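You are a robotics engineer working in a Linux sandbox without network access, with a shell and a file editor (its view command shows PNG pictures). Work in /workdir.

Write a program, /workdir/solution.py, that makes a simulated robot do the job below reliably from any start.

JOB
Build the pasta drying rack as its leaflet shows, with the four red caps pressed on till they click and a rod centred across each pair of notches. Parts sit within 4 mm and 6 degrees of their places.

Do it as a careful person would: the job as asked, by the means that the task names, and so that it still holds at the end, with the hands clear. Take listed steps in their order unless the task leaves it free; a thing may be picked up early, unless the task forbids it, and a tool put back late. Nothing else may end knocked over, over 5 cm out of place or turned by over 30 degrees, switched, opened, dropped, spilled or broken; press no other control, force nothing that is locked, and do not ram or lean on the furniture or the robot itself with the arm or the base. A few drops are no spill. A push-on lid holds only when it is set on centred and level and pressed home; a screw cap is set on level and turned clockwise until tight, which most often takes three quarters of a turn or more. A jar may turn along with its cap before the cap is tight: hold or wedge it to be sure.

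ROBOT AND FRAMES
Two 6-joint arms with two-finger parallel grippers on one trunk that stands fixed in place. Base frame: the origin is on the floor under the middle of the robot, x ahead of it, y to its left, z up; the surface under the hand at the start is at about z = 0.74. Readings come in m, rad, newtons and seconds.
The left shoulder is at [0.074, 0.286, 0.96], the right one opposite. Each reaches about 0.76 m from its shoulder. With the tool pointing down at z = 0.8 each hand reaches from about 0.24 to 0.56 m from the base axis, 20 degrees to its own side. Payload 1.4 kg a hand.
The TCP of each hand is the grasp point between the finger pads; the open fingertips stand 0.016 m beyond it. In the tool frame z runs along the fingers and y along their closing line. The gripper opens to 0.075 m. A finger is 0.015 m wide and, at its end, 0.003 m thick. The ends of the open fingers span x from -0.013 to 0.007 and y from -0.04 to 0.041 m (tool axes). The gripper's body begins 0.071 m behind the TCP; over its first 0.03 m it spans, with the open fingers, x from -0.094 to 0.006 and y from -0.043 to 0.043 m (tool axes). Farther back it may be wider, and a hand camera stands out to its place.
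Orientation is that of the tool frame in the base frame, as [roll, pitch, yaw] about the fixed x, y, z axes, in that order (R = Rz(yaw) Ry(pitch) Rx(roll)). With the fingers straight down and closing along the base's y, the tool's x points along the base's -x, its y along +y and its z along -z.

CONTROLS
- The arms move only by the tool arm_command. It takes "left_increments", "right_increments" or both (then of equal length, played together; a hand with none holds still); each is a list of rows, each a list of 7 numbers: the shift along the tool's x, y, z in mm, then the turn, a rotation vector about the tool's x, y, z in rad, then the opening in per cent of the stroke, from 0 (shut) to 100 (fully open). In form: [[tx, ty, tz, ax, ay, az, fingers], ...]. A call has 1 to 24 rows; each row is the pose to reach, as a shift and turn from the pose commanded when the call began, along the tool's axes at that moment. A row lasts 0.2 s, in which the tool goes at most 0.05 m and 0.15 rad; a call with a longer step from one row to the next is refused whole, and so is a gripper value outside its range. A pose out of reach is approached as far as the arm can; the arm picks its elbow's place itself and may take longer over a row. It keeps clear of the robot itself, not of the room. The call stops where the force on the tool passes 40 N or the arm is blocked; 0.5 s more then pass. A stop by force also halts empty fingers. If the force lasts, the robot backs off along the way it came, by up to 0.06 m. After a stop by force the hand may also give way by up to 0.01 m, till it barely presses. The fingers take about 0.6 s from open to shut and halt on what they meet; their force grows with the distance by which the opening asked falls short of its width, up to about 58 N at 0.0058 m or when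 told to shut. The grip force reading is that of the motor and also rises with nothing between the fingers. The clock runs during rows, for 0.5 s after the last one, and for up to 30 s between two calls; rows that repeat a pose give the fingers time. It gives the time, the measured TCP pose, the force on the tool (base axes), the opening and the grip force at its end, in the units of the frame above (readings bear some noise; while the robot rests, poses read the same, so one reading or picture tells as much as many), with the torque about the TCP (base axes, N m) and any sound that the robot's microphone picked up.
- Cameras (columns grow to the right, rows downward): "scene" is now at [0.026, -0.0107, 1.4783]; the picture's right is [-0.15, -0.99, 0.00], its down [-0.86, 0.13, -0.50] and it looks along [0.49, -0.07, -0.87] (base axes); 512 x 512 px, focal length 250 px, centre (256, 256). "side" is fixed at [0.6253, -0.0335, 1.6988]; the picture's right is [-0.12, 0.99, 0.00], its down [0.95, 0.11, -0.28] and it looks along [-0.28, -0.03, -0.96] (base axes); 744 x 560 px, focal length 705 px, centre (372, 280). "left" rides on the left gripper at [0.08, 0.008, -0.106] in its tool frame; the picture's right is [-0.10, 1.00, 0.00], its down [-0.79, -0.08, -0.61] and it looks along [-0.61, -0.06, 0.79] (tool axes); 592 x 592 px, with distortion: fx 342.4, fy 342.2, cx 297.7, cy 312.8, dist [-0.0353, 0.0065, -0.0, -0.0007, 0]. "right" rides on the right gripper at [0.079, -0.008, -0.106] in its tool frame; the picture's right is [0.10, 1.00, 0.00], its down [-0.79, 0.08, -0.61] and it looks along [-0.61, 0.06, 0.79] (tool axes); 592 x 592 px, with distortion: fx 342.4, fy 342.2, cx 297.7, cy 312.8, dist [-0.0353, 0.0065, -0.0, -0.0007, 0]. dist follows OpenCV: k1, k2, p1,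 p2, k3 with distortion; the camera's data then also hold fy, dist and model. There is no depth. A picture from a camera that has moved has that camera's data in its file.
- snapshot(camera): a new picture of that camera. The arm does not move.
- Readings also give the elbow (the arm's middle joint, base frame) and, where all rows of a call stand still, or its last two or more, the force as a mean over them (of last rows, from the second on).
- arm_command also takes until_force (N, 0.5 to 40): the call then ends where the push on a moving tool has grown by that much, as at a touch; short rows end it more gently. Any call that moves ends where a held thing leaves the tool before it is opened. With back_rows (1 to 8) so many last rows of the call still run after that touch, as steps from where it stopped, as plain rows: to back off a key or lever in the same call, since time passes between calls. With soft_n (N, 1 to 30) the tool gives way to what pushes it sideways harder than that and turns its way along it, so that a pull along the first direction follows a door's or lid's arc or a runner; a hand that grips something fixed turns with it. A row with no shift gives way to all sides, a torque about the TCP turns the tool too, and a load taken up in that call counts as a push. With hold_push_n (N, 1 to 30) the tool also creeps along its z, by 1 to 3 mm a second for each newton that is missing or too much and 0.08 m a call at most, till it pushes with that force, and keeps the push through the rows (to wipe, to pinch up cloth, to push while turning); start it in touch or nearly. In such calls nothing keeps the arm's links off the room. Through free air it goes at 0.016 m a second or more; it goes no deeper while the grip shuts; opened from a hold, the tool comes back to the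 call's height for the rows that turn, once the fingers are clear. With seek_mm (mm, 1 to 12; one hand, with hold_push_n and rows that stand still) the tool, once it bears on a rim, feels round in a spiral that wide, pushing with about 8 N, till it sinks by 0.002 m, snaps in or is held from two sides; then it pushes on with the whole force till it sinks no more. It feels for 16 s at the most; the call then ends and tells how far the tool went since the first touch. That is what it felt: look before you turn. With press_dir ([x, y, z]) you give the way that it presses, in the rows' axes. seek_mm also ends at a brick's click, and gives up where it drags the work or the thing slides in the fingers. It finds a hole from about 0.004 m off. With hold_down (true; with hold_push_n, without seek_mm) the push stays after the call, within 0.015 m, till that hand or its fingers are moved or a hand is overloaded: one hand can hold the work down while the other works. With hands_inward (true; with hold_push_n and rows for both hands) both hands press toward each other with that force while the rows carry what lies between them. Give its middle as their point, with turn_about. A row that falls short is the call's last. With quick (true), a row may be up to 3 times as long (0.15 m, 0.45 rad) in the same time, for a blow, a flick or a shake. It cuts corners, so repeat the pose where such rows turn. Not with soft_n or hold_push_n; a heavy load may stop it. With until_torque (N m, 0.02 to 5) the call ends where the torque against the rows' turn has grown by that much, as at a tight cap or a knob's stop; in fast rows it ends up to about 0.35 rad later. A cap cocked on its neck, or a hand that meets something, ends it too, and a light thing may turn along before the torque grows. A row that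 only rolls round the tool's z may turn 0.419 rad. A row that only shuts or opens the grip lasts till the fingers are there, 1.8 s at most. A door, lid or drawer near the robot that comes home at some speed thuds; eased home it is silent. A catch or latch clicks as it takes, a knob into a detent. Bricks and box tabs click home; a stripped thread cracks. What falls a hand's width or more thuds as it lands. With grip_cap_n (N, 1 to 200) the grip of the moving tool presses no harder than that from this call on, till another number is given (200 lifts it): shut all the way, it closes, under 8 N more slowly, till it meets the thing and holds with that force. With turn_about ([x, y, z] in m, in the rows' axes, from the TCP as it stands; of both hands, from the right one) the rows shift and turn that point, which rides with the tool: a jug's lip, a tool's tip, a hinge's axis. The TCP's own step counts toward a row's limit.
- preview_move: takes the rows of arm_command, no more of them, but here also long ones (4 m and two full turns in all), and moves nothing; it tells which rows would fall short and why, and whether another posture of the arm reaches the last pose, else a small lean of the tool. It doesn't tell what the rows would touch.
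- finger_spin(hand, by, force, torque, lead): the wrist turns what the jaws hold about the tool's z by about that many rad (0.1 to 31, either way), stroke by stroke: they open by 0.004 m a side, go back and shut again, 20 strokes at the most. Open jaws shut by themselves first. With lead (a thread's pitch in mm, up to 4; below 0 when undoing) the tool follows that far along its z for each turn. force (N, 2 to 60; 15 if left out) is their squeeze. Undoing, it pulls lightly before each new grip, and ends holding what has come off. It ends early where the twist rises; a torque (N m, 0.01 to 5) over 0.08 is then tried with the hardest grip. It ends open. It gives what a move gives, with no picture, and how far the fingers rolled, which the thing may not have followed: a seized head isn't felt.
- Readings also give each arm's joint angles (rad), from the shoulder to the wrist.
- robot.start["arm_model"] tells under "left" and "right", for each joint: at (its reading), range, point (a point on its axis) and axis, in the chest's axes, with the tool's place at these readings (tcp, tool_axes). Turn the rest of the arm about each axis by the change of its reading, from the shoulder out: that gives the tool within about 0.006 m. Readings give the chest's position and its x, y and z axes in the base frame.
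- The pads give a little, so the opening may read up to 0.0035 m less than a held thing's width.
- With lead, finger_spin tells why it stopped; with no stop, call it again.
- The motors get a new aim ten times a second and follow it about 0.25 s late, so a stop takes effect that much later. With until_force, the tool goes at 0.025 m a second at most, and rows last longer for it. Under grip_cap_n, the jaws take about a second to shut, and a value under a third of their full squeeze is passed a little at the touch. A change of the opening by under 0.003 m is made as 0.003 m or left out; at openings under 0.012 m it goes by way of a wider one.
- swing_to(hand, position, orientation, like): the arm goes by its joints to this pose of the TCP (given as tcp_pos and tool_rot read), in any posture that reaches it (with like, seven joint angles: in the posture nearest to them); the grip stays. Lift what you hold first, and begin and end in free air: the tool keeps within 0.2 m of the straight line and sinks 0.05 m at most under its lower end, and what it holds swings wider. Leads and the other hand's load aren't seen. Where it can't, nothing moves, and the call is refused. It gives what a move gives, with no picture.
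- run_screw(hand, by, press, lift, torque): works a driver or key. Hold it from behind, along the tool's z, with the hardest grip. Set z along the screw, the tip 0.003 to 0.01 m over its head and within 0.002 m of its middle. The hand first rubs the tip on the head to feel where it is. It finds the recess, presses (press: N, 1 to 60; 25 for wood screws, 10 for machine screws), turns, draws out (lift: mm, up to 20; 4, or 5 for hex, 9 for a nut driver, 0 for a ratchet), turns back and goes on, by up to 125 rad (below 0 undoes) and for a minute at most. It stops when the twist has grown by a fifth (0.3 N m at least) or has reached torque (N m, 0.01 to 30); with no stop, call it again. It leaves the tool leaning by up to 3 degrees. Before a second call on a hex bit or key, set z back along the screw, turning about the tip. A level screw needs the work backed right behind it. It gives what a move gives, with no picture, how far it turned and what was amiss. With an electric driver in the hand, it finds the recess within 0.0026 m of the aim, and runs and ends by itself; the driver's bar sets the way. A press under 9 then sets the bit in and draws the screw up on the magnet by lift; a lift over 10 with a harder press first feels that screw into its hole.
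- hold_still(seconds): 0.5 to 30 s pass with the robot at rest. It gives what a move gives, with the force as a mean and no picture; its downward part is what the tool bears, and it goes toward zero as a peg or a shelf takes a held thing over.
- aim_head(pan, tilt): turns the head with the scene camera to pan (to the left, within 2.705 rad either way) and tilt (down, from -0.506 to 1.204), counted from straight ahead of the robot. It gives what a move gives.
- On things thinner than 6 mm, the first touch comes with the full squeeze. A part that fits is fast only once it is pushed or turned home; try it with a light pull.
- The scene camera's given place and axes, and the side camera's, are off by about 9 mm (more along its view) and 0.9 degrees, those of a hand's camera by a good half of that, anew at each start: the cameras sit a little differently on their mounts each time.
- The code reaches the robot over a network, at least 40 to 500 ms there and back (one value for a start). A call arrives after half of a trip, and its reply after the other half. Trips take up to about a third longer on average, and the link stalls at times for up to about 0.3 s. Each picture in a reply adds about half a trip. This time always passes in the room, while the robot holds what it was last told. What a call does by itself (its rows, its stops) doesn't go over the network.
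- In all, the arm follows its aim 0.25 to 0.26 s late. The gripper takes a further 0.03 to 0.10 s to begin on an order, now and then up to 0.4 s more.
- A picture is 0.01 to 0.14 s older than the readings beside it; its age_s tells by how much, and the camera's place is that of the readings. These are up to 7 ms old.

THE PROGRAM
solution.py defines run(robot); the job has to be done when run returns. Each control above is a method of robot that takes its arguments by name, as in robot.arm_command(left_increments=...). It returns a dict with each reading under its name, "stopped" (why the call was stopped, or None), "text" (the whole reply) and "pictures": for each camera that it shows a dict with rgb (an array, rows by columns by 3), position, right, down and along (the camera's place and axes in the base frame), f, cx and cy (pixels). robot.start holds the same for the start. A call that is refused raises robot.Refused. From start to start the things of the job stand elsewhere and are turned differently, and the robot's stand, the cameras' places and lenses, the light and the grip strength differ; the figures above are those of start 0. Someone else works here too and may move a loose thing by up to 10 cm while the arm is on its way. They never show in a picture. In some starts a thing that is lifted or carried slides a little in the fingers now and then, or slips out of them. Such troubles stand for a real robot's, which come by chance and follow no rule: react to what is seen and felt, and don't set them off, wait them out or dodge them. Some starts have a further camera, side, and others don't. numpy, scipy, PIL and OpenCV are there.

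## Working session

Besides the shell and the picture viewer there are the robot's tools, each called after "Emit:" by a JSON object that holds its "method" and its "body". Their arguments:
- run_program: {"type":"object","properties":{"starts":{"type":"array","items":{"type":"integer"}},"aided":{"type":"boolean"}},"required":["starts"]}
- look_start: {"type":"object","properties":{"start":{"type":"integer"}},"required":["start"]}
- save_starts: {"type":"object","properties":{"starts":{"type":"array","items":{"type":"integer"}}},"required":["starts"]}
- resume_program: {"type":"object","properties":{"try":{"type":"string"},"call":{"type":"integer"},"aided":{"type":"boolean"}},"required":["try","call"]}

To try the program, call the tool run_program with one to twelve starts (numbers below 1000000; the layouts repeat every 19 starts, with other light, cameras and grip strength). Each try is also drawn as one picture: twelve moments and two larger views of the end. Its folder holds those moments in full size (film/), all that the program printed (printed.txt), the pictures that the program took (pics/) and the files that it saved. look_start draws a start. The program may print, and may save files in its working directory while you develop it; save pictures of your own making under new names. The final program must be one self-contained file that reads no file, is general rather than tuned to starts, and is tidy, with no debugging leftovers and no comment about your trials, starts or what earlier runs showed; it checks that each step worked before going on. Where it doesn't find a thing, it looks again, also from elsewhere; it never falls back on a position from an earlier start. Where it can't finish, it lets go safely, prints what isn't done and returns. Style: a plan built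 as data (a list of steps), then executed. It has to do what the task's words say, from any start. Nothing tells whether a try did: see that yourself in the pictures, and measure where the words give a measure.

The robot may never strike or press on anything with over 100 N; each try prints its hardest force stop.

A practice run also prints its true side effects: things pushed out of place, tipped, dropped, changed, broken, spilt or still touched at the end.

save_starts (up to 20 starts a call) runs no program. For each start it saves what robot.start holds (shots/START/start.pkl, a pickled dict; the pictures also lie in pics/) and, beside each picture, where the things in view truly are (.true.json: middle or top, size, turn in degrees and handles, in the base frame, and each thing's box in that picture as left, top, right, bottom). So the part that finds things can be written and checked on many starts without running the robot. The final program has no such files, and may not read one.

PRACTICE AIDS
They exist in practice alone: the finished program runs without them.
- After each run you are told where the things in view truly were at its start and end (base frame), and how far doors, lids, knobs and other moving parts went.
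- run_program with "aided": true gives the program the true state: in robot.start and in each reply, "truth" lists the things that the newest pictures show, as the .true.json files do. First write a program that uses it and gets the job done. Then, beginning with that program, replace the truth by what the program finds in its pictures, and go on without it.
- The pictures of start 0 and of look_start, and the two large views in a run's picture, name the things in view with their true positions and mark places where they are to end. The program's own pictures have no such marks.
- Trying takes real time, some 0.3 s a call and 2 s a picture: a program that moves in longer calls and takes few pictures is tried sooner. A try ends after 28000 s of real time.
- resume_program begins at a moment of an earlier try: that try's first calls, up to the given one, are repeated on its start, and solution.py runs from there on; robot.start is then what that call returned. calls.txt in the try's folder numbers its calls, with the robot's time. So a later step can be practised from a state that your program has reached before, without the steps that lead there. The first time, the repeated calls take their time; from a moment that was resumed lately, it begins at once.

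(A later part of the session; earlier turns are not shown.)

```bash
cd /workdir && cat src/e_world.py src/f_arm.py
```

```text
# ---------------------------------------------------------------- the parts and where they are

class Trouble(Exception):
    """A step did not work out."""


class Part(Frame):
    """A part of the rack. Its seat is the place in the rack that it has been put in, if any."""

    def __init__(self, belief, kind, local, sigma):
        super().__init__(belief, None, local, sigma)
        self.kind, self.shape, self.seat, self.origin = kind, kind.shape, None, local


# How a kind of part lies about: its pose at x = y = yaw = 0, how far that may be off, and its footprint from above
# (the heights to look at, half its length along x and y, and the width of the free border round it), and how much of
# its outline must show for it to be believed.
Kind = namedtuple('Kind', 'name count shape rest sigma heights half border agreement')
BASES = Kind('base', 1, BASE, shift(z=TABLE_Z + BASE_HEIGHT), [0.006, 0.006, 2e-4, 0.001, 0.001, 0.04],
             [TABLE_Z + BASE_HEIGHT], (0.07, 0.128), 0.02, 0.55)
POSTS = Kind('post', 4, POST, shift(z=TABLE_Z + 0.006 + TENON), [0.004, 0.004, 0.001, 0.015, 0.015, 1e-4],
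             TABLE_Z + np.linspace(0.05, 0.16, 5), (0.007, 0.007), 0.014, 0.5)
RODS = Kind('rod', 6, ROD, shift(z=TABLE_Z + 0.018) @ turn(1, np.pi / 2), [5e-4, 0.003, 0.006, 0.025, 0.002, 1e-4],
            [TABLE_Z + 0.018], (0.095, 0.005), 0.012, 0.55)
RAILS = Kind('rail', 2, RAIL, shift(z=TABLE_Z), [0.004, 0.006, 2e-4, 0.001, 0.002, 0.025],
             [TABLE_Z + 0.008], (0.009, 0.122), 0.024, 0.6)
CAPS = Kind('cap', 4, CAP, shift(z=TABLE_Z), [0.004, 0.004, 2e-4, 0.002, 0.002, 1e-4],
            [TABLE_Z + 0.009], (0.008, 0.008), 0.016, 0.86)

ANY_WAY = np.repeat([0.003, 0.03], 3)
CELL = 0.002
GRID = np.stack(np.meshgrid(np.arange(0.1, 0.8, CELL), np.arange(-0.56, 0.56, CELL), indexing='ij'), -1)


def footprint(kind, yaw):
    """A filter that answers with 1 to a part of this kind with nothing of its colour round it."""
    reach = int((np.hypot(*kind.half) + kind.border) / CELL) + 1
    spots = np.stack(np.meshgrid(*[np.arange(-reach, reach + 1) * CELL] * 2, indexing='ij'), -1)
    outside = (np.abs(spots @ turn(2, yaw)[:2, :2]) - kind.half).max(-1)
    inner, border = outside < 0, (outside > kind.border / 3) & (outside < kind.border)
    return (inner / inner.sum() - border / border.sum()).astype(np.float32)


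class World:
    """The parts found so far, the other things to keep clear of, and the ways to keep track of them."""

    def __init__(self):
        self.belief, self.parts, self.seated, self.arms = Belief(), [], {}, {}
        self.furniture, self.headroom, self.lost, self.worktop, self.searches = [], [], [], None, 0
        self.fixtures = [(shape, np.eye(4)) for shape in (TABLE, TRUNK, NECK)]
        self.fixtures += [(PEDESTAL, arm_root(hand)) for hand in SIDE]

    def all(self, kind):
        return [part for part in self.parts if part.kind is kind]

    @property
    def base(self):
        return self.seated['base']

    def lose(self, part):
        """Takes a part off the list till it is found again. What stands on the base goes with it."""
        if part is not self.base:
            part.hand_over(None, np.zeros(6))
        gone = self.seated.values() if part is self.base else [part]
        self.parts = [other for other in self.parts if other not in gone]
        self.lost.append(part)

    def pieces(self, without=()):
        return [(part.shape, part.pose) for part in self.parts if part not in without] + self.furniture + self.fixtures

    def surroundings(self, view, without=()):
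        """All that may hide something in a view, in the camera's axes."""
        pieces = self.pieces(without)
        for arm in self.arms.values():
            stance, opening = (view.stance, view.opening) if arm.hand == view.stance.hand else (arm.stance, arm.opening)
            own = arm_pieces(arm.hand, stance.true_joints(stance.q), opening, stance.pose)
            pieces += [piece for piece in own if piece[0] is not CAMERA or stance is not view.stance]
        to_camera = inverse(view.pose)
        return [(shape, to_camera @ pose) for shape, pose in pieces]

    def try_fit(self, view, part):
        """Fits a part in a view. Also gives how the unknowns follow the fit."""
        (camera, camera_slope), (pose, slope) = view.linearised(), part.linearised()
        slope = adjoint(inverse(pose)) @ (slope - camera_slope)
        cross = self.belief.cov @ slope.T
        spread = np.linalg.cholesky(slope @ cross + covariance(np.repeat([1e-4, 1e-3], 3)))
        fit = view.fit(part.shape, inverse(camera) @ pose, spread, self.surroundings(view, [part]))
        return fit, np.linalg.solve(spread, cross.T).T

    def take_in(self, views, parts):
        """Updates the estimate from how some parts show in some views, the clearest first. Gives the fits, by part."""
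        sights, fits = list(itertools.product(views, parts)), {}
        if len(sights) > 1:
            first = {sight: self.try_fit(*sight)[0] for sight in sights}
            sights = sorted(filter(first.get, sights), key=lambda sight: -first[sight].matched * first[sight].share ** 4)
        for view, part in sights:
            fit, gain = self.try_fit(view, part)
            if fit:
                fits[part] = fit if fit.step @ fit.step < 40 else fit._replace(matched=0, share=0.0)
                if fits[part].share > 0.5:
                    self.belief.mean += gain @ fit.step
                    self.belief.cov -= gain @ (np.eye(6) - np.linalg.inv(fit.information)) @ gain.T
        return fits

    def track(self, view, parts, *doubts):
        """Follows some parts in a view. Each doubt is a function that lets them have shifted; it is taken up where
        that explains the view better. Tells for each part that is in sight whether it is there."""
        before, best = self.belief.save(), None
        for doubt in (None, *doubts):
            self.belief.restore(before)
            if doubt:
                doubt()
            fits = self.take_in([view], parts)
            matched = sum(fit.matched for fit in fits.values())
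            share = matched / max(sum(len(fit.outline.points) for fit in fits.values()), 1)
            note('   track', doubt is not None, round(share, 2), [(p.kind.name, f.matched, round(f.share, 2)) for p, f in fits.items()]) if VERBOSE else 0  #dev
            if not best or share > best[0] + 0.03 and matched > best[1] + 7:
                best = share, matched, fits, self.belief.save()
            if share > 0.88 and (doubt or len(fits) > 1):
                break
        self.belief.restore(best[3])
        return {part: fit.share > 0.5 for part, fit in best[2].items()}

    # ------------------------------------------------------------ finding the parts

    def take_fingertips(self, view):
        """Corrects a camera's place on its hand by where the fingertips show."""
        seen = view.fingertips()

        def misfit():
            relative = inverse(view.mount.local)
            pixels, motions = view.pixel_motions(relative, FINGER_TIPS)
            slope = np.zeros((4, len(self.belief.mean)))
            slope[:, view.mount.index] = -motions.reshape(4, 6) @ adjoint(view.mount.local)
            return (pixels - seen).ravel() / 0.6, slope / 0.6
        self.belief.observe(misfit)

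    @staticmethod
    def base_holes(view):
        """The pixels of the base's four holes in the order of CORNERS, and the base's pose, or None."""
        pixels, camera = view.holes(), view.pose
        rays = view.rays(pixels) @ camera[:3, :3].T
        spots = (camera[:3, 3] + rays * ((BASES.rest[2, 3] - camera[2, 3]) / rays[:, 2:]))[:, :2] @ [1, 1j]
        model, options = np.array(CORNERS) @ [1, 1j], []
        for first, second in itertools.permutations(range(len(spots)), 2):
            scale = (spots[first] - spots[second]) / (model[0] - model[1])
            order = np.abs(spots[first] + scale * (model - model[0])[:, None] - spots).argmin(1)
            four = spots[order]
            scale = np.vdot(model, four) / np.vdot(model, model)
            error = np.abs(four.mean() + scale * model - four).max()
            if error < 0.018 and 0.7 < abs(scale) < 1.4 and scale.real > 0:
                mix = np.random.default_rng(0).dirichlet(np.ones(4), 100)
                if sample(view.maps[BROWN], (mix @ pixels[order])[None]).mean() > 0.65:
                    pose = shift(four.mean().real, four.mean().imag) @ turn(2, np.angle(scale)) @ BASES.rest
                    options.append((error, pixels[order], pose))
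        return min(options, key=lambda option: option[0])[1:] if options else None

    def calibrate(self, sightings):
        """Finds the base and the arms' errors together, from views with the pixels of the base's holes. Gives for
        each view how many pixels it is off then."""
        points, trust = np.c_[CORNERS, np.zeros(4)], iter([1e3, 1e3, 20, 5, 2, 1, 1, 1e9])

        def misfit():
            errors, slopes, (pose, slope) = [], [], self.base.linearised()
            for view, seen in sightings:
                camera, camera_slope = view.linearised()
                pixels, motions = view.pixel_motions(inverse(camera) @ pose, points)
                errors.append((pixels - seen).ravel())
                slopes.append(motions.reshape(8, 6) @ adjoint(inverse(pose)) @ (slope - camera_slope))
            errors = np.concatenate(errors)
            noise = 0.25 * np.hypot(1, errors / next(trust))
            return errors / noise, np.vstack(slopes) / noise[:, None]
        self.belief.observe(misfit, 7)
        return 0.25 * np.abs(misfit()[0]).reshape(-1, 8).max(1)

    def add_furniture(self):
        """Notes the block that the posts stand in, the rods' cradle and the leaflet."""
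        feet = np.array([post.pose[:3, 3] for post in self.all(POSTS)])
        row = np.linalg.svd(feet - feet.mean(0))[2][0]
        block = box((-0.108, 0.108), (-0.022, 0.022), (TABLE_Z - POSTS.rest[2, 3], 0), 1.0)
        rods = np.median([rod.pose for rod in self.all(RODS)], 0)
        self.furniture = [(Shape(OTHER, [block]), shift(*feet.mean(0)) @ turn(2, heading(row))),
                          (CRADLE, shift(*rods[:2, 3], TABLE_Z) @ turn(2, heading(rods[:, 2]))),
                          (LEAFLET, shift(*self.base.pose[:2, 3], TABLE_Z))]

    def from_above(self, views, colour, heights):
        """For each cell of the table, how much of a colour the views show there that no known thing accounts for."""
        total, weight = np.zeros((2,) + GRID.shape[:2], np.float32)
        for view in views:
            coarse = np.stack(np.meshgrid(*[np.arange(2, n, 5) for n in view.size]), -1)
            scene = Scene(self.surroundings(view))
            first, depth = scene.hit(view.rays(coarse.reshape(-1, 2)))
            depth = np.where(scene.colours[first] == colour, 0, np.minimum(depth, 9)).astype(np.float32)
            depth = cv2.erode(depth.reshape(coarse.shape[:2]), np.ones((2, 2)))
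            for z in heights:
                seen = carry(inverse(view.pose), np.dstack([GRID, np.full(GRID.shape[:2], z)]))
                pixels, distance = view.pixels(seen), np.linalg.norm(seen, axis=-1)
                free = sample(depth, (pixels - 2) / 5, cv2.INTER_NEAREST) > distance - 0.02
                share = free * view.inside(pixels) / distance ** 2
                total += share * sample(view.maps[colour], pixels)
                weight += share
        return total / (weight + 0.5 * len(heights))

    def candidates(self, views, kind):
        """Poses at which the views show something like an unknown part of this kind, the best first."""
        seen = self.from_above(views, kind.shape.colour, kind.heights)
        yaws = np.radians(np.arange(-88, 91, 2)) if kind.half[0] != kind.half[1] else [0.0]
        best, best_yaw = np.full((2,) + seen.shape, -1.0)
        for yaw in yaws:
            score = cv2.filter2D(seen, -1, footprint(kind, yaw), borderType=cv2.BORDER_CONSTANT)
            best, best_yaw = np.maximum(best, score), np.where(score > best, yaw, best_yaw)
        found = []
        while best.max() > 0.3 and len(found) < kind.count + 4:
            cell = np.unravel_index(best.argmax(), best.shape)
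            found.append(shift(*GRID[cell]) @ turn(2, best_yaw[cell]) @ kind.rest)
            offsets = np.abs((GRID - GRID[cell]) @ turn(2, best_yaw[cell])[:2, :2])
            best[(offsets < np.multiply(kind.half, 1.5) + 0.01).all(-1)] = -1
        return found

    def align(self, views, part, sigma):
        """Shifts a newly found part to where all the views together best show it."""
        sights, spread = [], np.diag(sigma)
        for view in views:
            relative = inverse(view.pose) @ part.pose
            outline = view.outline(part.shape, relative, self.surroundings(view, [part]))
            sights += [(view, relative, outline)] if len(outline.points) else []
        if sights:
            part.anchor = part.pose @ twist(spread @ rough_step(sights, spread))

    def agreement(self, views, part):
        """The share of a part's outline that the views bear out."""
        fits = [fit for fit, _ in (self.try_fit(view, part) for view in views) if fit]
        return sum(fit.matched for fit in fits) / max(sum(len(fit.outline.points) for fit in fits), 40)

    def discover(self, views, kind):
        """Adds the parts of a kind that the views show and that are not known yet. They are fitted together, as they
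        hide each other, and afresh in each round, so that a wrong guess leaves no trace in the estimate."""
        wanted, known, good, wrong = kind.count - len(self.all(kind)), list(self.parts), [], []
        before = self.belief.save()
        for last in [False] * 8 + [True] if wanted else ():
            taken = wrong + 2 * [part.pose[:3, 3] for part in self.all(kind)]
            guesses = [pose for pose in ([] if last else self.candidates(views, kind))
                       if sum(np.linalg.norm(pose[:3, 3] - spot) < 0.01 for spot in taken) < 2]
            poses = ([part.pose for part in good] + guesses)[:wanted]
            self.belief.restore(before)
            new = [Part(self.belief, kind, pose, np.multiply(kind.sigma, 0.5)) for pose in poses]
            self.parts = known + new
            note(' raw', *[mm(part.pose[:2, 3]) for part in new]) if VERBOSE else 0  #dev
            for part in new[len(good):] * 2:
                self.align(views, part, kind.sigma)
            note(' aligned', *[mm(part.pose[:2, 3]) for part in new]) if VERBOSE else 0  #dev
            self.take_in(views, new)
            shares = [self.agreement(views, part) for part in new]
            note(kind.name, *[(mm(part.pose[:2, 3]), round(float(share), 2)) for part, share in zip(new, shares)])  #dev
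            settled, good = len(good) == len(new), [part for part, share in zip(new, shares) if share > kind.agreement]
            wrong += [pose[:3, 3] for pose, part in zip(poses, new) if part not in good]
< truncated lines 258-274 >
...s, part), part.anchor, self.belief.save()))
            note('  guess', mm(untwist(pose)), mm(untwist(part.pose)), options[-1][0])  #dev
        share, anchor, saved = max(options, key=lambda option: option[0])
        found = share > max(kind.agreement, 0.7)
        part.anchor = anchor if found else guesses[0][0]
        self.belief.restore(saved if found else before)
        if found:
            self.lost.remove(part)
        else:
            self.parts = known
            part.put(None, *guesses[0])
        return found

# ---------------------------------------------------------------- moving an arm

STIFFNESS = np.array([80.0, 80.0, 80.0, 10.0, 10.0, 10.0])
FRICTION_LAGS = np.array([[-0.004, -0.011, -0.013, -0.012, -0.008, -0.007], [0.004, 0.011, 0.009, 0.012, 0.008, 0.007]])
JOINTS = np.arange(6)
JOINT_LEVERS = np.array([0.45, 0.45, 0.35, 0.3, 0.25, 0.12])
TRAVEL_GAP, SNAG_RADIUS, FREE_LEAD = 0.022, 0.015, 0.028


def joint_distance(a, b):
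    return np.linalg.norm((a - b) * JOINT_LEVERS, axis=-1)


class Arm:
    """An arm with its camera. Its aim is the joint vector last commanded, which the soft joints trail. Its snags are
    joint vectors at which it has met something, to be kept away from for the rest of a step."""

    def __init__(self, robot, world, hand):
        self.robot, self.world, self.hand = robot, world, hand
        self.aim = self.read_joints(robot.start)
        self.stance = Stance(world.belief, hand, self.aim)
        self.to_camera = inverse(links(hand, self.aim)[-1]) @ camera_pose(robot.start['pictures'][hand])
        self.mount = Frame(world.belief, None, self.to_camera, [0.004, 0.004, 0.008, 0.008, 0.008, 0.008])
        self.lags, self.snags = FRICTION_LAGS.copy(), []
        self.opening = self.grip = STROKE
        self.load = self.cast = None
        self.clicked = self.resting = False

    @property
    def q(self):
        return self.stance.q

    @property
    def pose(self):
        return self.stance.pose

    @property
    def emptied(self):
        """Whether the load has slipped out of the fingers."""
        return self.load is not None and self.opening < ROD_RADIUS

    def linearised(self):
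        return self.stance.linearised()

    def read_joints(self, reply):
        """The joint angles that agree best with both their own readings and the tool's."""
        q = np.delete(reply[f'{self.hand}_joint angles'], 2)
        frames, weights = links(self.hand, q), np.repeat([4.0, 1.3], 3)
        to_tool = inverse(frames[-1])
        miss = untwist(to_tool @ from_reading(reply[f'{self.hand}_tcp_pos'], reply[f'{self.hand}_tool_rot'])) * weights
        slope = adjoint(to_tool) @ joint_motions(self.hand, frames) * weights[:, None]
        return q + np.linalg.solve(slope.T @ slope + np.eye(6), slope.T @ miss)

    def take_reading(self, reply):
        self.stance.move_to(self.read_joints(reply))
        self.opening, self.resting = reply[f'{self.hand}_opening'], False
        self.clicked |= 'snap' in reply['text'] or 'click' in reply['text']

    def picture(self, keep=False):
        """A new view. One to keep has a stance of its own, so that it stays true when the arm moves on."""
        picture = self.robot.snapshot(camera=self.hand)['pictures'][self.hand]
        self.cast = self.cast or colour_cast(picture['rgb'])
        stance = Stance(self.world.belief, self.hand, self.q, self.stance.errors) if keep else self.stance
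        return View(picture, self.cast, stance, self.mount, self.opening)

    def find_camera(self, views):
        """Corrects the camera's place on the hand by the open fingers, which alone stay dark in all the views."""
        picture = dict(views[0].picture, rgb=np.max([view.rgb for view in views], 0))
        self.world.take_fingertips(View(picture, self.cast, self.stance, self.mount, self.opening))

    # ------------------------------------------------------------ commands

    def swing(self, q):
        """Goes to joint angles whatever was commanded before."""
        pose = links(self.hand, q)[-1]
        self.take_reading(self.robot.swing_to(hand=self.hand, position=pose[:3, 3].tolist(),
                                              orientation=[float(a) for a in to_angles(pose)]))
        self.aim = q

    def command(self, aims):
        """Plays joint aims, a row each, with more rows between those too far apart for one."""
        rows, last = [], self.aim
        for aim in aims:
            aim = np.clip(aim, *(JOINT_RANGE + [0.01, -0.01]).T)
            aim[2] = max(aim[2], 0.4)
            step = untwist(inverse(links(self.hand, last)[-1]) @ links(self.hand, aim)[-1])
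            count = int(max(np.linalg.norm(step[:3]) / 0.04, np.linalg.norm(step[3:]) / 0.12)) + 1
            rows += list(np.linspace(last, aim, count + 1)[1:])
            last = aim
        for first in range(0, len(rows), 24):
            batch, start = rows[first:first + 24], inverse(links(self.hand, self.aim)[-1])
            steps = [untwist(start @ links(self.hand, q)[-1]) * np.repeat([1000, 1], 3) for q in batch]
            reply = self.robot.arm_command(**{f'{self.hand}_increments': [
                step.tolist() + [100 * self.grip / STROKE] for step in steps]})
            self.take_reading(reply)
            self.aim = batch[-1]
            if reply['stopped'] or 'out of reach' in reply['text']:
                note(reply['text'].splitlines()[-2:], reply['text'].splitlines()[0])  #dev
                self.swing(self.q)
                self.snags += [] if self.emptied else [self.q]
                raise Trouble(f'the {self.hand} arm was stopped: {reply["stopped"] or "out of reach"}')

    def check_free(self):
        """Makes sure that the tool trails its aim by no more than it does in free air."""
        if np.linalg.norm((links(self.hand, self.aim)[-1] - links(self.hand, self.q)[-1])[:3, 3]) > FREE_LEAD:
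            self.relax()
            self.snags.append(self.q)
            raise Trouble(f'something is in the way of the {self.hand} hand')

    def set_grip(self, width):
        self.grip = min(width, STROKE)
        self.command([self.aim] * 3)

    def follow(self, path, pace):
        """Moves through joint vectors, pace metres a row, leading each joint by what friction holds it back."""
        aims, last, lead = [], self.q, self.aim - self.q
        for q in path:
            lead = np.where(np.abs(q - last) > 0.003, self.lags[(q > last).astype(int), JOINTS], lead)
            aims += list(np.linspace(last, q, int(joint_distance(q, last) / pace) + 2) + lead)
            last = q
        self.command(aims)

    def steer(self, pose, points, free=True):
        """Takes a short step to a pose, for the sake of some points that ride with the tool. A joint that starts from
        rest within its friction moves less exactly than one that goes on, so as few of them as will do are moved."""
        q, frames = self.q, links(self.hand, self.q)
        effect = [point_motions(self.hand, q, point) * [[1], [1], [0.4]] for point in carry(frames[-1], points)]
        effect = np.vstack([np.vstack(effect) / np.sqrt(len(effect)), 0.06 * joint_motions(self.hand, frames)[3:],
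                            0.02 * np.eye(6)])
        wanted, lag = effect @ (self.readings_for(pose) - q), self.aim - q
        back, ahead = self.lags.mean(0) + 0.8 * (self.lags - self.lags.mean(0))
        options = []
        for moved in itertools.product((0, 1), repeat=6):
            step = np.linalg.lstsq(effect * moved, wanted, rcond=None)[0] * moved
            lead = np.where(step > 0, np.maximum(lag, ahead), np.where(step < 0, np.minimum(lag, back), lag))
            doubt = (0.0003 * np.array(moved) + np.minimum(0.15 * np.abs(lead - lag), 0.0012)) * effect
            options.append((np.sum((effect @ step - wanted) ** 2) + np.sum(doubt ** 2), step, lead))
        _, step, lead = min(options, key=lambda option: option[0])
        self.command(np.linspace(q, q + step, int(np.linalg.norm(wanted) / 0.002) + 2)[1:] + lead)
        note('   steer', mm(step), 'lead', mm(lead), 'got', mm(self.q - q)) if VERBOSE else 0  #dev
        if free:
            slid = np.nonzero((self.q - q) * np.sign(step) > 0.002)[0]
            way = (step[slid] > 0).astype(int)
            self.lags[way, slid] += 0.5 * np.clip((self.aim - self.q)[slid] - self.lags[way, slid], -0.006, 0.006)

    def readings_for(self, pose):
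        q = self.stance.readings_for(pose)
        if joint_room(q) < -0.02:
            raise Trouble(f'the {self.hand} arm does not reach there')
        return q

    def line_to(self, pose):
        """Joint vectors along the straight way to a pose."""
        start = self.pose
        step = untwist(inverse(start) @ pose)
        count = int(np.linalg.norm(step[:3]) / 0.02) + 1
        return [self.readings_for(start @ twist(step * k / count)) for k in range(1, count + 1)]

    def glide(self, pose, pace=0.012):
        self.follow(self.line_to(pose), pace)

    def rise(self, height):
        """Goes straight up, as far as the arm reaches."""
        way = [self.stance.readings_for(shift(z=z) @ self.pose) for z in np.linspace(0, height, 6)[1:]]
        self.follow(list(itertools.takewhile(lambda q: joint_room(q) > -0.02, way)), 0.012)

    def yield_to(self, force, point):
        """How far the aim must lie beyond the joints for the tool to press down on a point with this force."""
        read = carry(links(self.hand, self.q)[-1] @ inverse(self.pose), point)
        down = links(self.hand, self.q)[-1][:3, :3] @ self.pose[:3, :3].T @ -UP
        return point_motions(self.hand, self.q, read).T @ down * force / STIFFNESS

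    def relax(self):
        """Takes all push off, without moving."""
        self.command(np.linspace(self.aim, self.q, int(joint_distance(self.aim, self.q) / 0.015) + 3)[1:])

    # ------------------------------------------------------------ keeping clear

    def obstacles(self):
        pieces = self.world.pieces([self.load]) + self.world.headroom
        for other in self.world.arms.values():
            if other is not self and other.resting:
                pieces += arm_pieces(other.hand, other.q, other.opening)
        return Scene(pieces)

    def gaps(self, scene, q, opening, extra):
        """How clear of a scene the fingers are at these readings, with extra points in the tool's axes, and how clear
        the rest of the arm is. The robot keeps off its trunk by its readings, so it also counts where they put it."""
        tool, true = self.stance.pose_at(q), self.stance.true_joints(q)
        pieces = arm_pieces(self.hand, true, opening, tool)
        skins = [carry(tool, extra)] + [carry(pose, shape.skin) for shape, pose in pieces]
        own = [(UPPER_LINK, links(self.hand, true)[1]), (TRUNK, tool @ inverse(links(self.hand, q)[-1]))]
        gap = min([0.03] + [0.2 * (joint_distance(q, snag) - SNAG_RADIUS) for snag in self.snags])
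        gap = scene.gap(np.vstack(skins[3:]), Scene(own).gap(np.vstack(skins[:-2]), gap))
        return np.array([scene.gap(np.vstack(skins[:3])), Scene(pieces[2:]).gap(scene.slender, gap)])

    def gap(self, *arguments):
        return self.gaps(*arguments).min()

    def find_path(self, goal):
        """Joint vectors that lead clear of everything to the goal, from a road map that is checked as it is needed."""
        scene, load = self.obstacles(), carry(self.load.local, self.load.shape.skin) if self.load else np.zeros((0, 3))
        opening, random = max(self.opening, self.grip), np.random.default_rng(0)
        ends = np.array([self.q, goal])
        end_gaps = np.array([self.gap(scene, q, opening, load) for q in ends])

        def clear(q, margin):
            needed = min(margin, *(end_gaps - 0.002 + 0.12 * joint_distance(q, ends)))
            return self.gap(scene, q, opening, load) > needed

        def passable(a, b, margin):
            between = np.linspace(a, b, int(joint_distance(a, b) / 0.015) + 3)[1:-1]
            return all(clear(q, margin) for q in random.permutation(between))

        def stations():
            for end, rise in itertools.product(ends, np.arange(0.04, 0.25, 0.04)):
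                yield self.stance.readings_for(shift(z=rise) @ self.stance.pose_at(end))
            for _ in range(2000):
                share, wander = np.clip(random.uniform(-0.3, 1.3), 0, 1), random.uniform(0.1, 1)
                pose = links(self.hand, ends[0] + share * (ends[1] - ends[0]))[-1]
                pose = shift(*wander * random.normal(0, 0.08, 2), random.uniform(-0.02, 0.2)) @ pose
                yield joints_for(self.hand, pose @ twist(np.r_[0, 0, 0, wander * random.normal(0, 0.2, 3)]))

        for count, margin in ((0, TRAVEL_GAP), (50, TRAVEL_GAP), (100, TRAVEL_GAP * 0.7), (150, TRAVEL_GAP * 0.45)):
            free = (q for q in stations() if joint_room(q) > 0.04 and clear(q, margin))
            nodes, checked = np.array([*ends, *itertools.islice(free, count)]), set()
            costs = joint_distance(nodes[:, None], nodes) ** 1.3 + 0.03
            for _ in range(6 * count + 1):
                before, route = dijkstra(costs, indices=1, return_predecessors=True)[1], [0]
                while before[route[-1]] >= 0:
                    route.append(before[route[-1]])
                if len(route) == 1:
                    break
                for a, b in zip(route, route[1:]):
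                    if (a, b) not in checked and not passable(nodes[a], nodes[b], margin):
                        costs[a, b] = costs[b, a] = 0
                        break
                    checked.add((a, b))
                else:
                    return list(nodes[route[1:]])
        raise Trouble(f'the {self.hand} arm finds no clear way')

    def travel(self, goal):
        """Goes to joint readings through free air, once the other arm is out of the way."""
        for other in self.world.arms.values():
            if other is not self:
                other.rest()
        self.go(goal)

    def go(self, goal):
        for q in self.find_path(goal):
            self.follow([q], 0.025 if self.load else 0.04)
            self.check_free()

    def draw_up(self):
        """Lets the empty fingers go of whatever they may touch, and lifts them as far as there is room."""
        if self.grip < self.opening + 0.004:
            self.set_grip(self.opening + 0.01)
        scene, height, none = self.obstacles(), 0.0, np.zeros((0, 3))
        needed = min(self.gap(scene, self.q, self.opening, none) - 0.002, 0.003)
        while height < 0.08:
            q = self.stance.readings_for(shift(z=height + 0.01) @ self.pose)
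            if joint_room(q) < 0 or self.gap(scene, q, self.opening, none) < needed:
                break
            height += 0.01
        self.rise(height)

    def rest(self):
        if not self.resting:
            side = SIDE[self.hand]
            self.go(joints_for(self.hand, hand_pose((0.24, -0.44 * side, 1.04), -0.65 * side, 0.2)))
            self.resting = True
```

```bash
cd /workdir && sed -n 250,285p src/e_world.py; cat src/g_grasp.py src/h_search.py
```

```text
            for part in new[len(good):] * 2:
                self.align(views, part, kind.sigma)
            note(' aligned', *[mm(part.pose[:2, 3]) for part in new]) if VERBOSE else 0  #dev
            self.take_in(views, new)
            shares = [self.agreement(views, part) for part in new]
            note(kind.name, *[(mm(part.pose[:2, 3]), round(float(share), 2)) for part, share in zip(new, shares)])  #dev
            settled, good = len(good) == len(new), [part for part, share in zip(new, shares) if share > kind.agreement]
            wrong += [pose[:3, 3] for pose, part in zip(poses, new) if part not in good]
            self.parts = known + good
            if settled or len(good) == wanted:
                return

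    def find_again(self, views, part):
        """Tries a lost part where it last was and wherever the views show something like it. Tells if it is found."""
        kind, known, before, options = part.kind, self.parts, self.belief.save(), []
        guesses = [(part.pose, kind.sigma if kind is BASES else ANY_WAY)]
        guesses += [(pose, kind.sigma) for pose in self.candidates(views, kind)[:3]]
        self.parts = known + (list(self.seated.values()) if kind is BASES else [part])
        for pose, sigma in guesses:
            self.belief.restore(before)
            part.put(None, pose, np.multiply(sigma, 0.5))
            for _ in range(2):
                self.align(views, part, sigma)
            self.take_in(views, [part])
            options.append((self.agreement(views, part), part.anchor, self.belief.save()))
            note('  guess', mm(untwist(pose)), mm(untwist(part.pose)), options[-1][0])  #dev
        share, anchor, saved = max(options, key=lambda option: option[0])
        found = share > max(kind.agreement, 0.7)
        part.anchor = anchor if found else guesses[0][0]
        self.belief.restore(saved if found else before)
        if found:
            self.lost.remove(part)
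        else:
            self.parts = known
            part.put(None, *guesses[0])
        return found

# ---------------------------------------------------------------- choosing a grasp

# How a kind of part is handled: the width between the fingers and the opening to come with; its grips (the tool's
# pose in the part's axes) and the turns about its z that leave it the same; how far above the grasp the hand waits,
# clear of all, and how far it aims from; how deep the part sinks into its seat, how far down it is brought, and the
# points that must meet the seat.
Handling = namedtuple('Handling', 'width opening grips spins wait aim depth floor keys')
TILTS = np.radians(np.arange(-28, 53, 4))
ALL_ROUND = np.radians(np.arange(0, 360, 10))


def fingers_down_to(height, tilt, x=0.0):
    """The tilted tool whose lowest fingertip corner is at a height, with the middle of the pads' ends over x."""
    pose = hand_pose((0, 0, 0), 0, tilt)
    return shift(x - carry(pose, [-0.003, 0, 0.008])[0], 0, height - carry(pose, FINGERS[1].skin)[:, 2].min()) @ pose


HANDLING = {
    'post': Handling(2 * POST_RADIUS, 0.036,
                     [fingers_down_to(POST_BODY - drop, tilt) for tilt in TILTS for drop in (0.028, 0.036)],
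                     ALL_ROUND, 0.075, 0.012, TENON, -0.002, [[0, 0, -TENON], [0, 0, 0.02]]),
    'rail': Handling(NOTCH_PITCH - NOTCH_WIDTH, 0.027, [fingers_down_to(NOTCH_FLOOR + 0.001, tilt) for tilt in TILTS],
                     [0.0], 0.045, 0.014, PIN, -0.002, [[0, -HOLE_Y, 0], [0, HOLE_Y, 0]]),
    'cap': Handling(2 * CAP_RADIUS, 0.04, [fingers_down_to(z, tilt) for tilt in TILTS for z in (0.005, 0.01)],
                    ALL_ROUND, 0.05, 0.012, PIN - RAIL_HEIGHT, 0.002, [[0, 0, 0], [0, 0, 0.01]]),
    'rod': Handling(2 * ROD_RADIUS, 0.022,
                    [turn(1, -np.pi / 2) @ fingers_down_to(-0.009, tilt, x) for tilt in TILTS for x in (-0.02, -0.079)],
                    ALL_ROUND, 0.045, 0.018, RAIL_HEIGHT - NOTCH_FLOOR, 0.002, [[0, 0, -HOLE_X], [0, 0, HOLE_X]]),
}
Choice = namedtuple('Choice', 'score arm part grip spin')
AWKWARD, OVER_SEAT = -1.7, 0.022


def best_spin(arm, scene, pose, grip, handling, rise):
    """The score and turn with which the hand best holds a part at a pose, sees it, and rises from there."""
    options, best = [], (-np.inf, 0.0)
    for spin in handling.spins:
        tool = pose @ turn(2, spin) @ grip
        if tool[2, 2] > -0.5 or joint_room(joints_for(arm.hand, tool)) < -0.1:
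            continue
        low, high = (arm.stance.readings_for(shift(z=z) @ tool) for z in (0, rise))
        room = min(joint_room(low), joint_room(high))
        if room > 0.03:
            strain = 1.5 * (1 + tool[2, 2]) + 0.8 * tool[2, 1] ** 2 + 0.5 * max(tool[2, 0], 0) + 0.04 * low[5] ** 2
            options.append((-np.exp(-room / 0.12) - strain, spin, low, high))
    for score, spin, low, high in sorted(options, key=lambda option: -option[0]):
        gaps, risk, way = np.ones(2), 0.0, list(np.linspace(high, low, int(rise / 0.03) + 2))
        while way and score - risk > best[0]:
            gaps = np.minimum(gaps, arm.gaps(scene, way.pop(), handling.opening, SIGHT_LINE))
            risk = np.exp(-gaps / 0.004) @ [1, 2] if gaps.min() > 0 else np.inf
        if score - risk > best[0]:
            best = score - risk, spin
    return best


def holds(world, pieces, kind, pose, rise=None):
    """The scores and the turns of holding a part at a pose among pieces, for each arm and each grip."""
    handling, scene = HANDLING[kind.name], Scene(pieces)
    return np.moveaxis([[best_spin(arm, scene, pose, grip, handling, rise or handling.wait) for grip in handling.grips]
                        for arm in world.arms.values()], 2, 0)


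def choose_grasp(world, part, here, there):
    """The best arm and grip, given the holds where a part is and their scores where it is to go."""
    scores = here[0] + there
    arm, grip = np.unravel_index(scores.argmax(), scores.shape)
    return Choice(scores[arm, grip], list(world.arms.values())[arm], part, HANDLING[part.kind.name].grips[grip],
                  here[1][arm, grip])


def free_spots(world, pieces, kind):
    """At each of some distances before the base, the roomiest pose on the stretch of table where the parts lay."""
    scene, spots = Scene([piece for piece in pieces if piece[0] is not TABLE]), []
    for x in np.arange(-0.101, 0.24 - world.base.pose[0, 3], -0.6 * kind.border):
        options = [(0.009, None)]
        for y in sorted(np.arange(-0.26, 0.1, 0.01), key=lambda y: abs(y + 0.02)):
            pose = world.base.pose @ shift(x, y, -BASE_HEIGHT)
            skin = carry(pose, kind.shape.skin)
            if (skin[:, :2] @ world.worktop[:, :2].T + world.worktop[:, 2]).max() < 0.012:
                options.append((round(scene.gap(skin, 0.02 if kind is RAILS else 0.04), 3), pose))
        spots.append(max(options, key=lambda option: option[0])[1])
    return [spot for spot in spots if spot is not None]


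def choose_layover(world, part, spots, now, later, there):
    """A grasp that brings a part to one of the spots among the pieces now, such that a second grasp can take it on
    from among the later ones. Failing that, the spot is the one farthest from the trunk."""
    here, options = holds(world, now + [(part.shape, part.pose)], part.kind, part.pose), [(-np.inf, None, None)]
    for spot in spots:
        choice = choose_grasp(world, part, here, holds(world, now, part.kind, spot)[0])
        if choice.score > -np.inf:
            second = (there + holds(world, later + [(part.shape, spot)], part.kind, spot)[0]).max()
            options.append((choice.score + max(second, 12 * (spot[0, 3] - 1)), choice, spot))
    return max(options, key=lambda option: option[0])

# ---------------------------------------------------------------- looking for the parts

LOOK_HEIGHT = 1.03
HEADROOM = Shape(OTHER, [box((0.15, 1.0), (-0.6, 0.6), (TABLE_Z, 0.965), 1.0)]), np.eye(4)
# Spots of the table to look at, each from so many sides.
SURVEY = {'right': [((0.29, -0.28), 1), ((0.28, -0.06), 1), ((0.45, -0.08), 4), ((0.6, -0.12), 1), ((0.45, -0.32), 2)],
          'left': [((0.42, 0.18), 2), ((0.45, -0.04), 4), ((0.29, 0.04), 1)]}


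def lookouts(arm, spot, count, seed=0):
    """Joint vectors, as unlike each other as can be, from which the camera sees a spot well clear of the fingers."""
    options = []
    for swerve, tilt, slope in itertools.product(np.linspace(-0.45, 0.45, 7), np.linspace(0, 0.5, 6), (0.33, 0.12)):
        pose = hand_pose((0, 0, LOOK_HEIGHT), heading(spot - arm_root(arm.hand)[:2, 3]) + swerve, tilt)
        eye, ray = (pose @ arm.to_camera)[:3, 3], pose[:3, :3] @ [-slope, 0, 1]
        pose = shift(*(spot - (eye + ray * (TABLE_Z - eye[2]) / ray[2])[:2])) @ pose
        q = joints_for(arm.hand, pose)
        room = min(joint_room(q), 0.1) + min(pose[0, 3] - 0.22, 0) + 0.2 * slope - 0.001 * (abs(swerve) + tilt)
        if joint_room(q) > 0.02:
            options.append((room, q))
    options.sort(key=lambda option: -option[0])
    options = np.array([q for room, q in options if room > options[0][0] - 0.03]).reshape(-1, 6)
    chosen = list(options[np.random.default_rng(seed).integers(len(options), size=1) if seed else slice(1)])
    while 0 < len(chosen) < count:
        chosen.append(options[np.linalg.norm(options[:, None] - chosen, axis=2).min(1).argmax()])
    return chosen


def look_at(arm, spots):
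    """Views of some spots of the table, each from as many sides as it says. The arm stays above everything."""
    world, views = arm.world, []
    goals = [q for spot, count in spots for q in lookouts(arm, np.array(spot), count, world.searches)]
    try:
        while goals:
            world.headroom = [HEADROOM] if views or not world.furniture else []
            arm.grip = STROKE if world.headroom else arm.grip
            arm.travel(goals.pop(joint_distance(np.array(goals), arm.q).argmin()))
            views.append(arm.picture(keep=True))
    finally:
        world.headroom = []
    return views


def find_base(world, views):
    """Finds the base and, by it, the errors of the arms' readings."""
    sightings = [(view, world.base_holes(view)) for view in views]
    sightings = [(view, *found) for view, found in sightings if found]
    note('sightings', [view.stance.hand[0] for view, _, _ in sightings])  #dev
    before = world.belief.save()
    while all(sum(view.stance.hand == hand for view, _, _ in sightings) >= 2 for hand in SIDE):
        world.seated['base'] = Part(world.belief, BASES, sightings[0][2], [0.05, 0.05, 2e-4, 0.001, 0.001, 0.2])
        errors = world.calibrate([(view, pixels) for view, pixels, _ in sightings])
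        note('errors', errors.round(1))  #dev
        if errors.max() < 0.8:
            world.parts = [world.base]
            return
        world.belief.restore(before)
        del sightings[errors.argmax()]
    raise Trouble('the base is not seen well enough')


def survey(world):
    """Looks the table over from above and finds all the parts, those that may hide others first."""
    views = []
    for hand, spots in SURVEY.items():
        own = look_at(world.arms[hand], spots)
        world.arms[hand].find_camera(own)
        views += own
    world.searches += 1
    flush(Recorder.current)  #dev
    if not world.parts:
        find_base(world, views)
    for kind in (RAILS, RODS, POSTS, CAPS):
        world.discover(views, kind)
        if len(world.all(kind)) < kind.count:
            raise Trouble(f'not every {kind.name} is seen')
        if kind is POSTS and not world.furniture:
            world.add_furniture()
    world.worktop = ConvexHull(np.vstack([carry(part.pose, part.shape.skin)[:, :2] for part in world.parts])).equations
    truth_check(world)  #dev


def search(world, part):
    """Finds a lost part again: round where it last was, else anywhere on the table."""
    spot, views = part.pose[:2, 3], []
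    arms = sorted((arm for arm in world.arms.values() if not arm.load),
                  key=lambda arm: np.linalg.norm(arm_root(arm.hand)[:2, 3] - spot))
    for arm, spots in [(arm, [(spot, 4)]) for arm in arms] + [(arm, SURVEY[arm.hand]) for arm in arms]:
        world.searches += 1
        new = look_at(arm, spots)
        views += new
        if new and world.find_again(views, part):
            truth_check(world, [part])  #dev
            return
    raise Trouble(f'a {part.kind.name} is not found again')
```

```bash
cd /workdir && cat src/i_handle.py
```

```text
# ---------------------------------------------------------------- taking parts and laying them down

# How far things may shift: on the table, in the closing fingers, in the shut fingers, and when they are let go.
NUDGE = np.array([0.004, 0.004, 1e-4, 1e-4, 1e-4, 0.03])
CLOSING = np.array([0.001, 0.002, 0.001, 0.015, 0.015, 0.02])
SLIDING = np.array([0.003, 0.0002, 0.004, 0.002, 0.06, 0.002])
RELEASE = np.array([0.002, 0.002, 0.002, 0.02, 0.02, 0.02])
PLAY = {'post': [0, 0, 0, 0.008, 0.008, 0], 'rail': [0.001, 0.001, 0, 0.008, 0, 0.008],
        'cap': [0.001, 0.001, 0, 0.008, 0.008, 0], 'rod': [0, 0.001, 0.001, 0.008, 0, 0]}
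PADS = np.array([-0.003, 0, 0.006])


def about_pads(part, sigma):
    """Shifts and turns of a held part about the finger pads, in the part's own axes."""
    return adjoint(inverse(part.local) @ shift(*PADS)) * sigma


def note_held(arm, part):
    """Takes in that the fingers have shut on a part, and that their flat pads hold its axis midway between them."""
    arm.load, arm.clicked, part.origin = part, False, part.pose
    part.hand_over(arm.stance, np.zeros(6))
    part.loosen(about_pads(part, CLOSING))
    for z in carry(inverse(part.local), PADS)[2] + np.array([-0.05, 0.05]):
        arm.world.belief.tie(part, z * UP, arm.stance, 0, [1, 5e-4, 1])


def tie_down(world, part):
    """Takes in that a seated part's key points meet the things that bear it."""
    sigma = np.array([0.003 if part.kind is RODS else 3e-4, 3e-4, 3e-4])
    for name, point in part.seat.marks:
        mark = carry(world.seated[name].pose, point)
        key = min(HANDLING[part.kind.name].keys, key=lambda key: np.linalg.norm(carry(part.pose, key) - mark))
        world.belief.tie(part, key, world.seated[name], point, sigma)


def allow_play(world):
    """The rack is loosely jointed, and settles a little differently each time that it is touched."""
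    seated = [part for part in world.parts if part.seat]
    for part in seated:
        part.loosen(PLAY[part.kind.name])
    for part in seated:
        tie_down(world, part)


def see_rack(world, view, *others):
    """Follows the rack, which may have been nudged, in a view. Tells for each part in sight whether it is there."""
    def nudged():
        world.base.loosen(NUDGE)
        allow_play(world)

    parts = [*world.seated.values(), *others]
    seen = world.track(view, parts, nudged)
    note('  rack', ''.join({None: '.', True: 'o', False: 'X'}[seen.get(p)] for p in parts))  #dev
    return seen


def see_load(arm, view):
    """Follows the load, which may have slid down in the fingers, in a view."""
    part = arm.load
    if arm.emptied:
        raise Trouble(f'the {part.kind.name} has slipped out')
    down = np.r_[-UP @ part.pose[:3, :3], 0, 0, 0]
    drops = np.arange(0, 0.07 if part.kind is POSTS else 0.01, 0.012)
    before = part.local  #dev
    seen = arm.world.track(view, [part], *(partial(part.loosen, about_pads(part, SLIDING), drop * down)
                                           for drop in drops)).get(part)
    note('  load', seen, mm(untwist(inverse(shift(*PADS)) @ part.local @ inverse(before) @ shift(*PADS))), 'opening', mm(arm.opening))  #dev
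    return seen


def home_in(arm, look, goal, points, tolerance):
    """Creeps down to the pose goal(), looking after each step, till some points of the tool's frame are over their
    places within the tolerance. That is eased where the arm does not settle so finely."""
    for steps in range(20):
        look()
        miss = carry(arm.pose, points()) - carry(goal(), points())
        height, aside = miss[:, 2].min(), np.linalg.norm(miss[:, :2], axis=1).max()
        note('  miss', mm(miss))  #dev
        if aside < tolerance * max(1, steps / 5) and -0.0035 < height < 0.004:
            return
        arm.check_free()
        arm.steer(shift(z=max(height - 0.005, 0) if height > -0.002 else 0.008) @ goal(), points(), height > 0)
    raise Trouble(f'the {arm.hand} arm does not settle')


def take_hold(arm, part, grip, spin):
    """Grips a part where it is."""
    handling, world = HANDLING[part.kind.name], arm.world

    def grasp(height):
        return shift(z=height) @ part.pose @ turn(2, spin) @ grip

    def look(hidden_will_do=True):
        seen = world.track(arm.picture(), [part], lambda: part.loosen(part.kind.sigma)).get(part)
        if not (seen or seen is None and hidden_will_do):
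            world.lose(part)
            raise Trouble(f'the {part.kind.name} is not where it was')

    arm.grip = handling.opening
    arm.travel(arm.readings_for(grasp(handling.wait)))
    look(False)
    arm.glide(grasp(handling.aim + 0.007))
    home_in(arm, look, lambda: grasp(handling.aim), lambda: [PADS], 0.0015)
    arm.steer(grasp(0.004), [PADS])
    arm.steer(grasp(0), [PADS])
    look()
    note('  at grasp', mm(arm.pose[:3, 3] - grasp(0)[:3, 3]))  #dev
    arm.set_grip(0)
    note('  shut', mm(arm.opening), mm(arm.pose[:3, 3] - grasp(0)[:3, 3]))  #dev
    if abs(arm.opening - handling.width + 0.0015) > 0.002:
        world.lose(part)
        raise Trouble(f'the fingers shut to {arm.opening:.4f} m on the {part.kind.name}')
    note_held(arm, part)


def lift(arm):
    arm.rise(HANDLING[arm.load.kind.name].wait)
    see_load(arm, arm.picture())


def let_go(arm):
    """Opens the fingers and draws them up clear of the part that they held."""
    handling, arm.load = HANDLING[arm.load.kind.name], None
    arm.set_grip(handling.opening)
    arm.rise(handling.wait)


def lay_down(arm, spot):
    """Carries the load to a spot and leaves it there."""
    part, world = arm.load, arm.world
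    handling = HANDLING[part.kind.name]
    _, spin = best_spin(arm, Scene(world.pieces([part])), spot, inverse(part.local), handling, handling.wait)
    spot, hover = spot @ turn(2, spin), 0.008 + (TENON if part.kind is POSTS else 0)

    def goal(height):
        return shift(z=height) @ spot @ inverse(part.local)

    def points():
        return carry(part.local, handling.keys)

    def look():
        view = arm.picture()
        see_rack(world, view)
        see_load(arm, view)

    arm.travel(arm.readings_for(goal(handling.wait)))
    look()
    arm.glide(goal(hover + 0.01))
    home_in(arm, look, lambda: goal(hover), points, 0.001 if part.kind is POSTS else 0.003)
    arm.steer(goal(-0.002), points(), False)
    part.put(None, spot, part.kind.sigma)
    let_go(arm)
    if not world.track(arm.picture(), [part]).get(part):
        world.lose(part)
        raise Trouble(f'the {part.kind.name} does not lie where it was put')
    truth_check(world, [part])  #dev


# ---------------------------------------------------------------- setting parts in their seats

HOVER = 0.005
SEAT_TOLERANCE = {'post': [0.005, 0.005, 0.003], 'rail': [0.005, 0.005, 0.003], 'cap': [0.005, 0.005, 0.0015],
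                  'rod': [0.0026, 0.004, 0.003]}
PRESSES = (8, 14, 20, 26, 26)
# Where to try a part on its seat, along the camera's line of sight and across it.
PECKS = 0.002 * np.array([(0, 0), (0, 0), (-1, 0), (1, 0), (0, 1), (0, -1), (-2, 0), (2, 0)])


def seat_pose(world, seat, height=0.0):
    """The pose of a part in its seat, or so high above it, by where the things that bear it stand now."""
    keys = np.array(HANDLING[seat.kind.name].keys)
    marks = np.array([carry(world.seated[name].pose, point + height * UP) for name, point in seat.marks])
    pose = world.base.pose @ seat.place
    have, want = pose[:3, :3] @ unit(keys[1] - keys[0]), unit(marks[1] - marks[0])
    pose = twist(np.r_[0, 0, 0, np.cross(have, want)]) @ pose
    return shift(*(marks - carry(pose, keys)).mean(0)) @ pose


def seat_misses(world, part, seat):
    """How far a part's key points are from their places in a seat, whichever way round it lies."""
    keys = HANDLING[part.kind.name].keys
    have, want = carry(part.pose, keys), carry(seat_pose(world, seat), keys)
    return min(have - want, have[::-1] - want, key=np.linalg.norm)


def has_entered(world, part, seat):
    misses = seat_misses(world, part, seat)
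    return -0.01 < misses[:, 2].max() < HANDLING[seat.kind.name].depth - 0.005 and np.abs(misses[:, :2]).max() < 0.01


def sits_right(world, part, seat):
    note('  left', mm(seat_misses(world, part, seat)))  #dev
    return (np.abs(seat_misses(world, part, seat)) < SEAT_TOLERANCE[seat.kind.name]).all()


def note_seated(world, part, seat):
    part.hand_over(world.base, np.zeros(6))
    part.seat, world.seated[seat.name] = seat, part
    tie_down(world, part)
    truth_check(world, [part])  #dev


class Fitting:
    """An arm that sets its load into a seat."""

    def __init__(self, arm, seat):
        self.arm, self.seat, self.part, self.world = arm, seat, arm.load, arm.world
        self.handling, self.aside = HANDLING[seat.kind.name], np.eye(4)
        score, self.spin = best_spin(arm, Scene(self.world.pieces([self.part])), seat_pose(self.world, seat),
                                     inverse(self.part.local), self.handling, self.handling.depth + OVER_SEAT)
        if self.is_in():
            self.spin = heading((inverse(seat_pose(self.world, seat)) @ self.part.pose)[:2, 0])
        elif score == -np.inf:
            lay_down(arm, self.part.origin)
            raise Trouble(f'the {seat.kind.name} does not sit well enough in the fingers')

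    def goal(self, height):
        """The tool's pose with the load so high above its seat."""
        return self.aside @ seat_pose(self.world, self.seat, height) @ turn(2, self.spin) @ inverse(self.part.local)

    def ahead(self):
        """The level direction in which the camera looks."""
        return unit(self.goal(0)[:3, :3] @ [-1, 0, 1] * [1, 1, 0])

    def points(self):
        return carry(self.part.local, self.handling.keys)

    def misses(self):
        return seat_misses(self.world, self.part, self.seat)

    def height(self):
        return self.misses()[:, 2].max()

    def is_in(self):
        return has_entered(self.world, self.part, self.seat) or self.part.kind is CAPS and self.arm.clicked

    def look(self):
        view = self.arm.picture()
        seen = see_rack(self.world, view)
        see_load(self.arm, view)
        return seen

    def lower(self, height):
        self.arm.steer(self.goal(height), self.points(), False)

    def approach(self):
        """Brings the load over its seat, and makes sure of the rack: from farther back, if it is out of sight."""
        arm = self.arm
        allow_play(self.world)
        for back in (0.0, 0.07):
            arm.travel(arm.readings_for(shift(*-back * self.ahead()) @ self.goal(self.handling.depth + OVER_SEAT)))
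            seen = list(self.look().values())
            if seen:
                break
        if not seen or np.mean(seen) < 0.5:
            self.world.lose(self.world.base)
            raise Trouble('the rack is not where it was')
        if back:
            arm.travel(arm.readings_for(self.goal(self.handling.depth + OVER_SEAT)))

    def enter(self):
        """Tries the load on its seat, and round about it, till it goes in."""
        depth = self.handling.depth
        for peck in PECKS:
            self.aside = shift(*carry(turn(2, heading(self.ahead())), [*peck, 0]))
            self.arm.glide(self.goal(depth + HOVER + 0.011), 0.008)
            home_in(self.arm, self.look, lambda: self.goal(depth + HOVER), self.points, 0.0009)
            self.lower(max(depth - 0.01, self.handling.floor))
            self.look()
            note('  entered', mm(self.misses()))  #dev
            truth_check(self.world, [self.part])  #dev
            if self.is_in():
                return
            allow_play(self.world)
        self.arm.glide(self.goal(depth + OVER_SEAT), 0.008)
        raise Trouble(f'the {self.seat.kind.name} does not go in')

    def sink(self):
        """Lowers the load by stages till it is home, or with a rod till it is centred just over the notches' floors."""
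        floor = self.handling.floor
        for _ in range(6):
            if self.height() < floor + 0.003 and (self.part.kind is not RODS or abs(self.misses()[0, 0]) < 0.0012):
                return
            self.lower(max(self.height() - 0.012, floor))
            if self.height() < floor + 0.007:
                self.look()
            note('  sunk', mm(self.misses()))  #dev

    def press_on(self):
        """Presses the load straight down with growing force till it clicks."""
        arm = self.arm
        lead = np.clip(arm.aim - arm.q, *arm.lags)
        for force in PRESSES:
            if arm.clicked:
                break
            aim = arm.readings_for(self.goal(max(self.height() - 0.002, -0.001)))
            with suppress(Trouble):
                arm.command([aim + lead + arm.yield_to(force, self.part.pose[:3, 3])])
            note('  pressed', force, mm(arm.pose[:3, 3] - self.goal(0)[:3, 3]), Recorder.current.last[arm.hand + '_force'], [l for l in Recorder.current.last['text'].splitlines() if not l.startswith(('left', 'right', 'clock', 'chest', 'head'))])  #dev

    def finish(self):
        """Brings the entered load home, lets go, and looks whether it has stayed in its seat."""
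        arm, part, world = self.arm, self.part, self.world
        (self.press_on if part.kind is CAPS else self.sink)()
        clicked = part.kind is CAPS and arm.clicked
        if part.kind is not RODS:
            arm.relax()
        part.hand_over(world.base, RELEASE)
        let_go(arm)
        allow_play(world)
        if not see_rack(world, arm.picture(), part).get(part) and not clicked:
            world.lose(part)
            raise Trouble(f'the {part.kind.name} is not seen in its seat')
        if not sits_right(world, part, self.seat) and not clicked:
            raise Trouble(f'the {part.kind.name} does not sit right')
        note_seated(world, part, self.seat)
```

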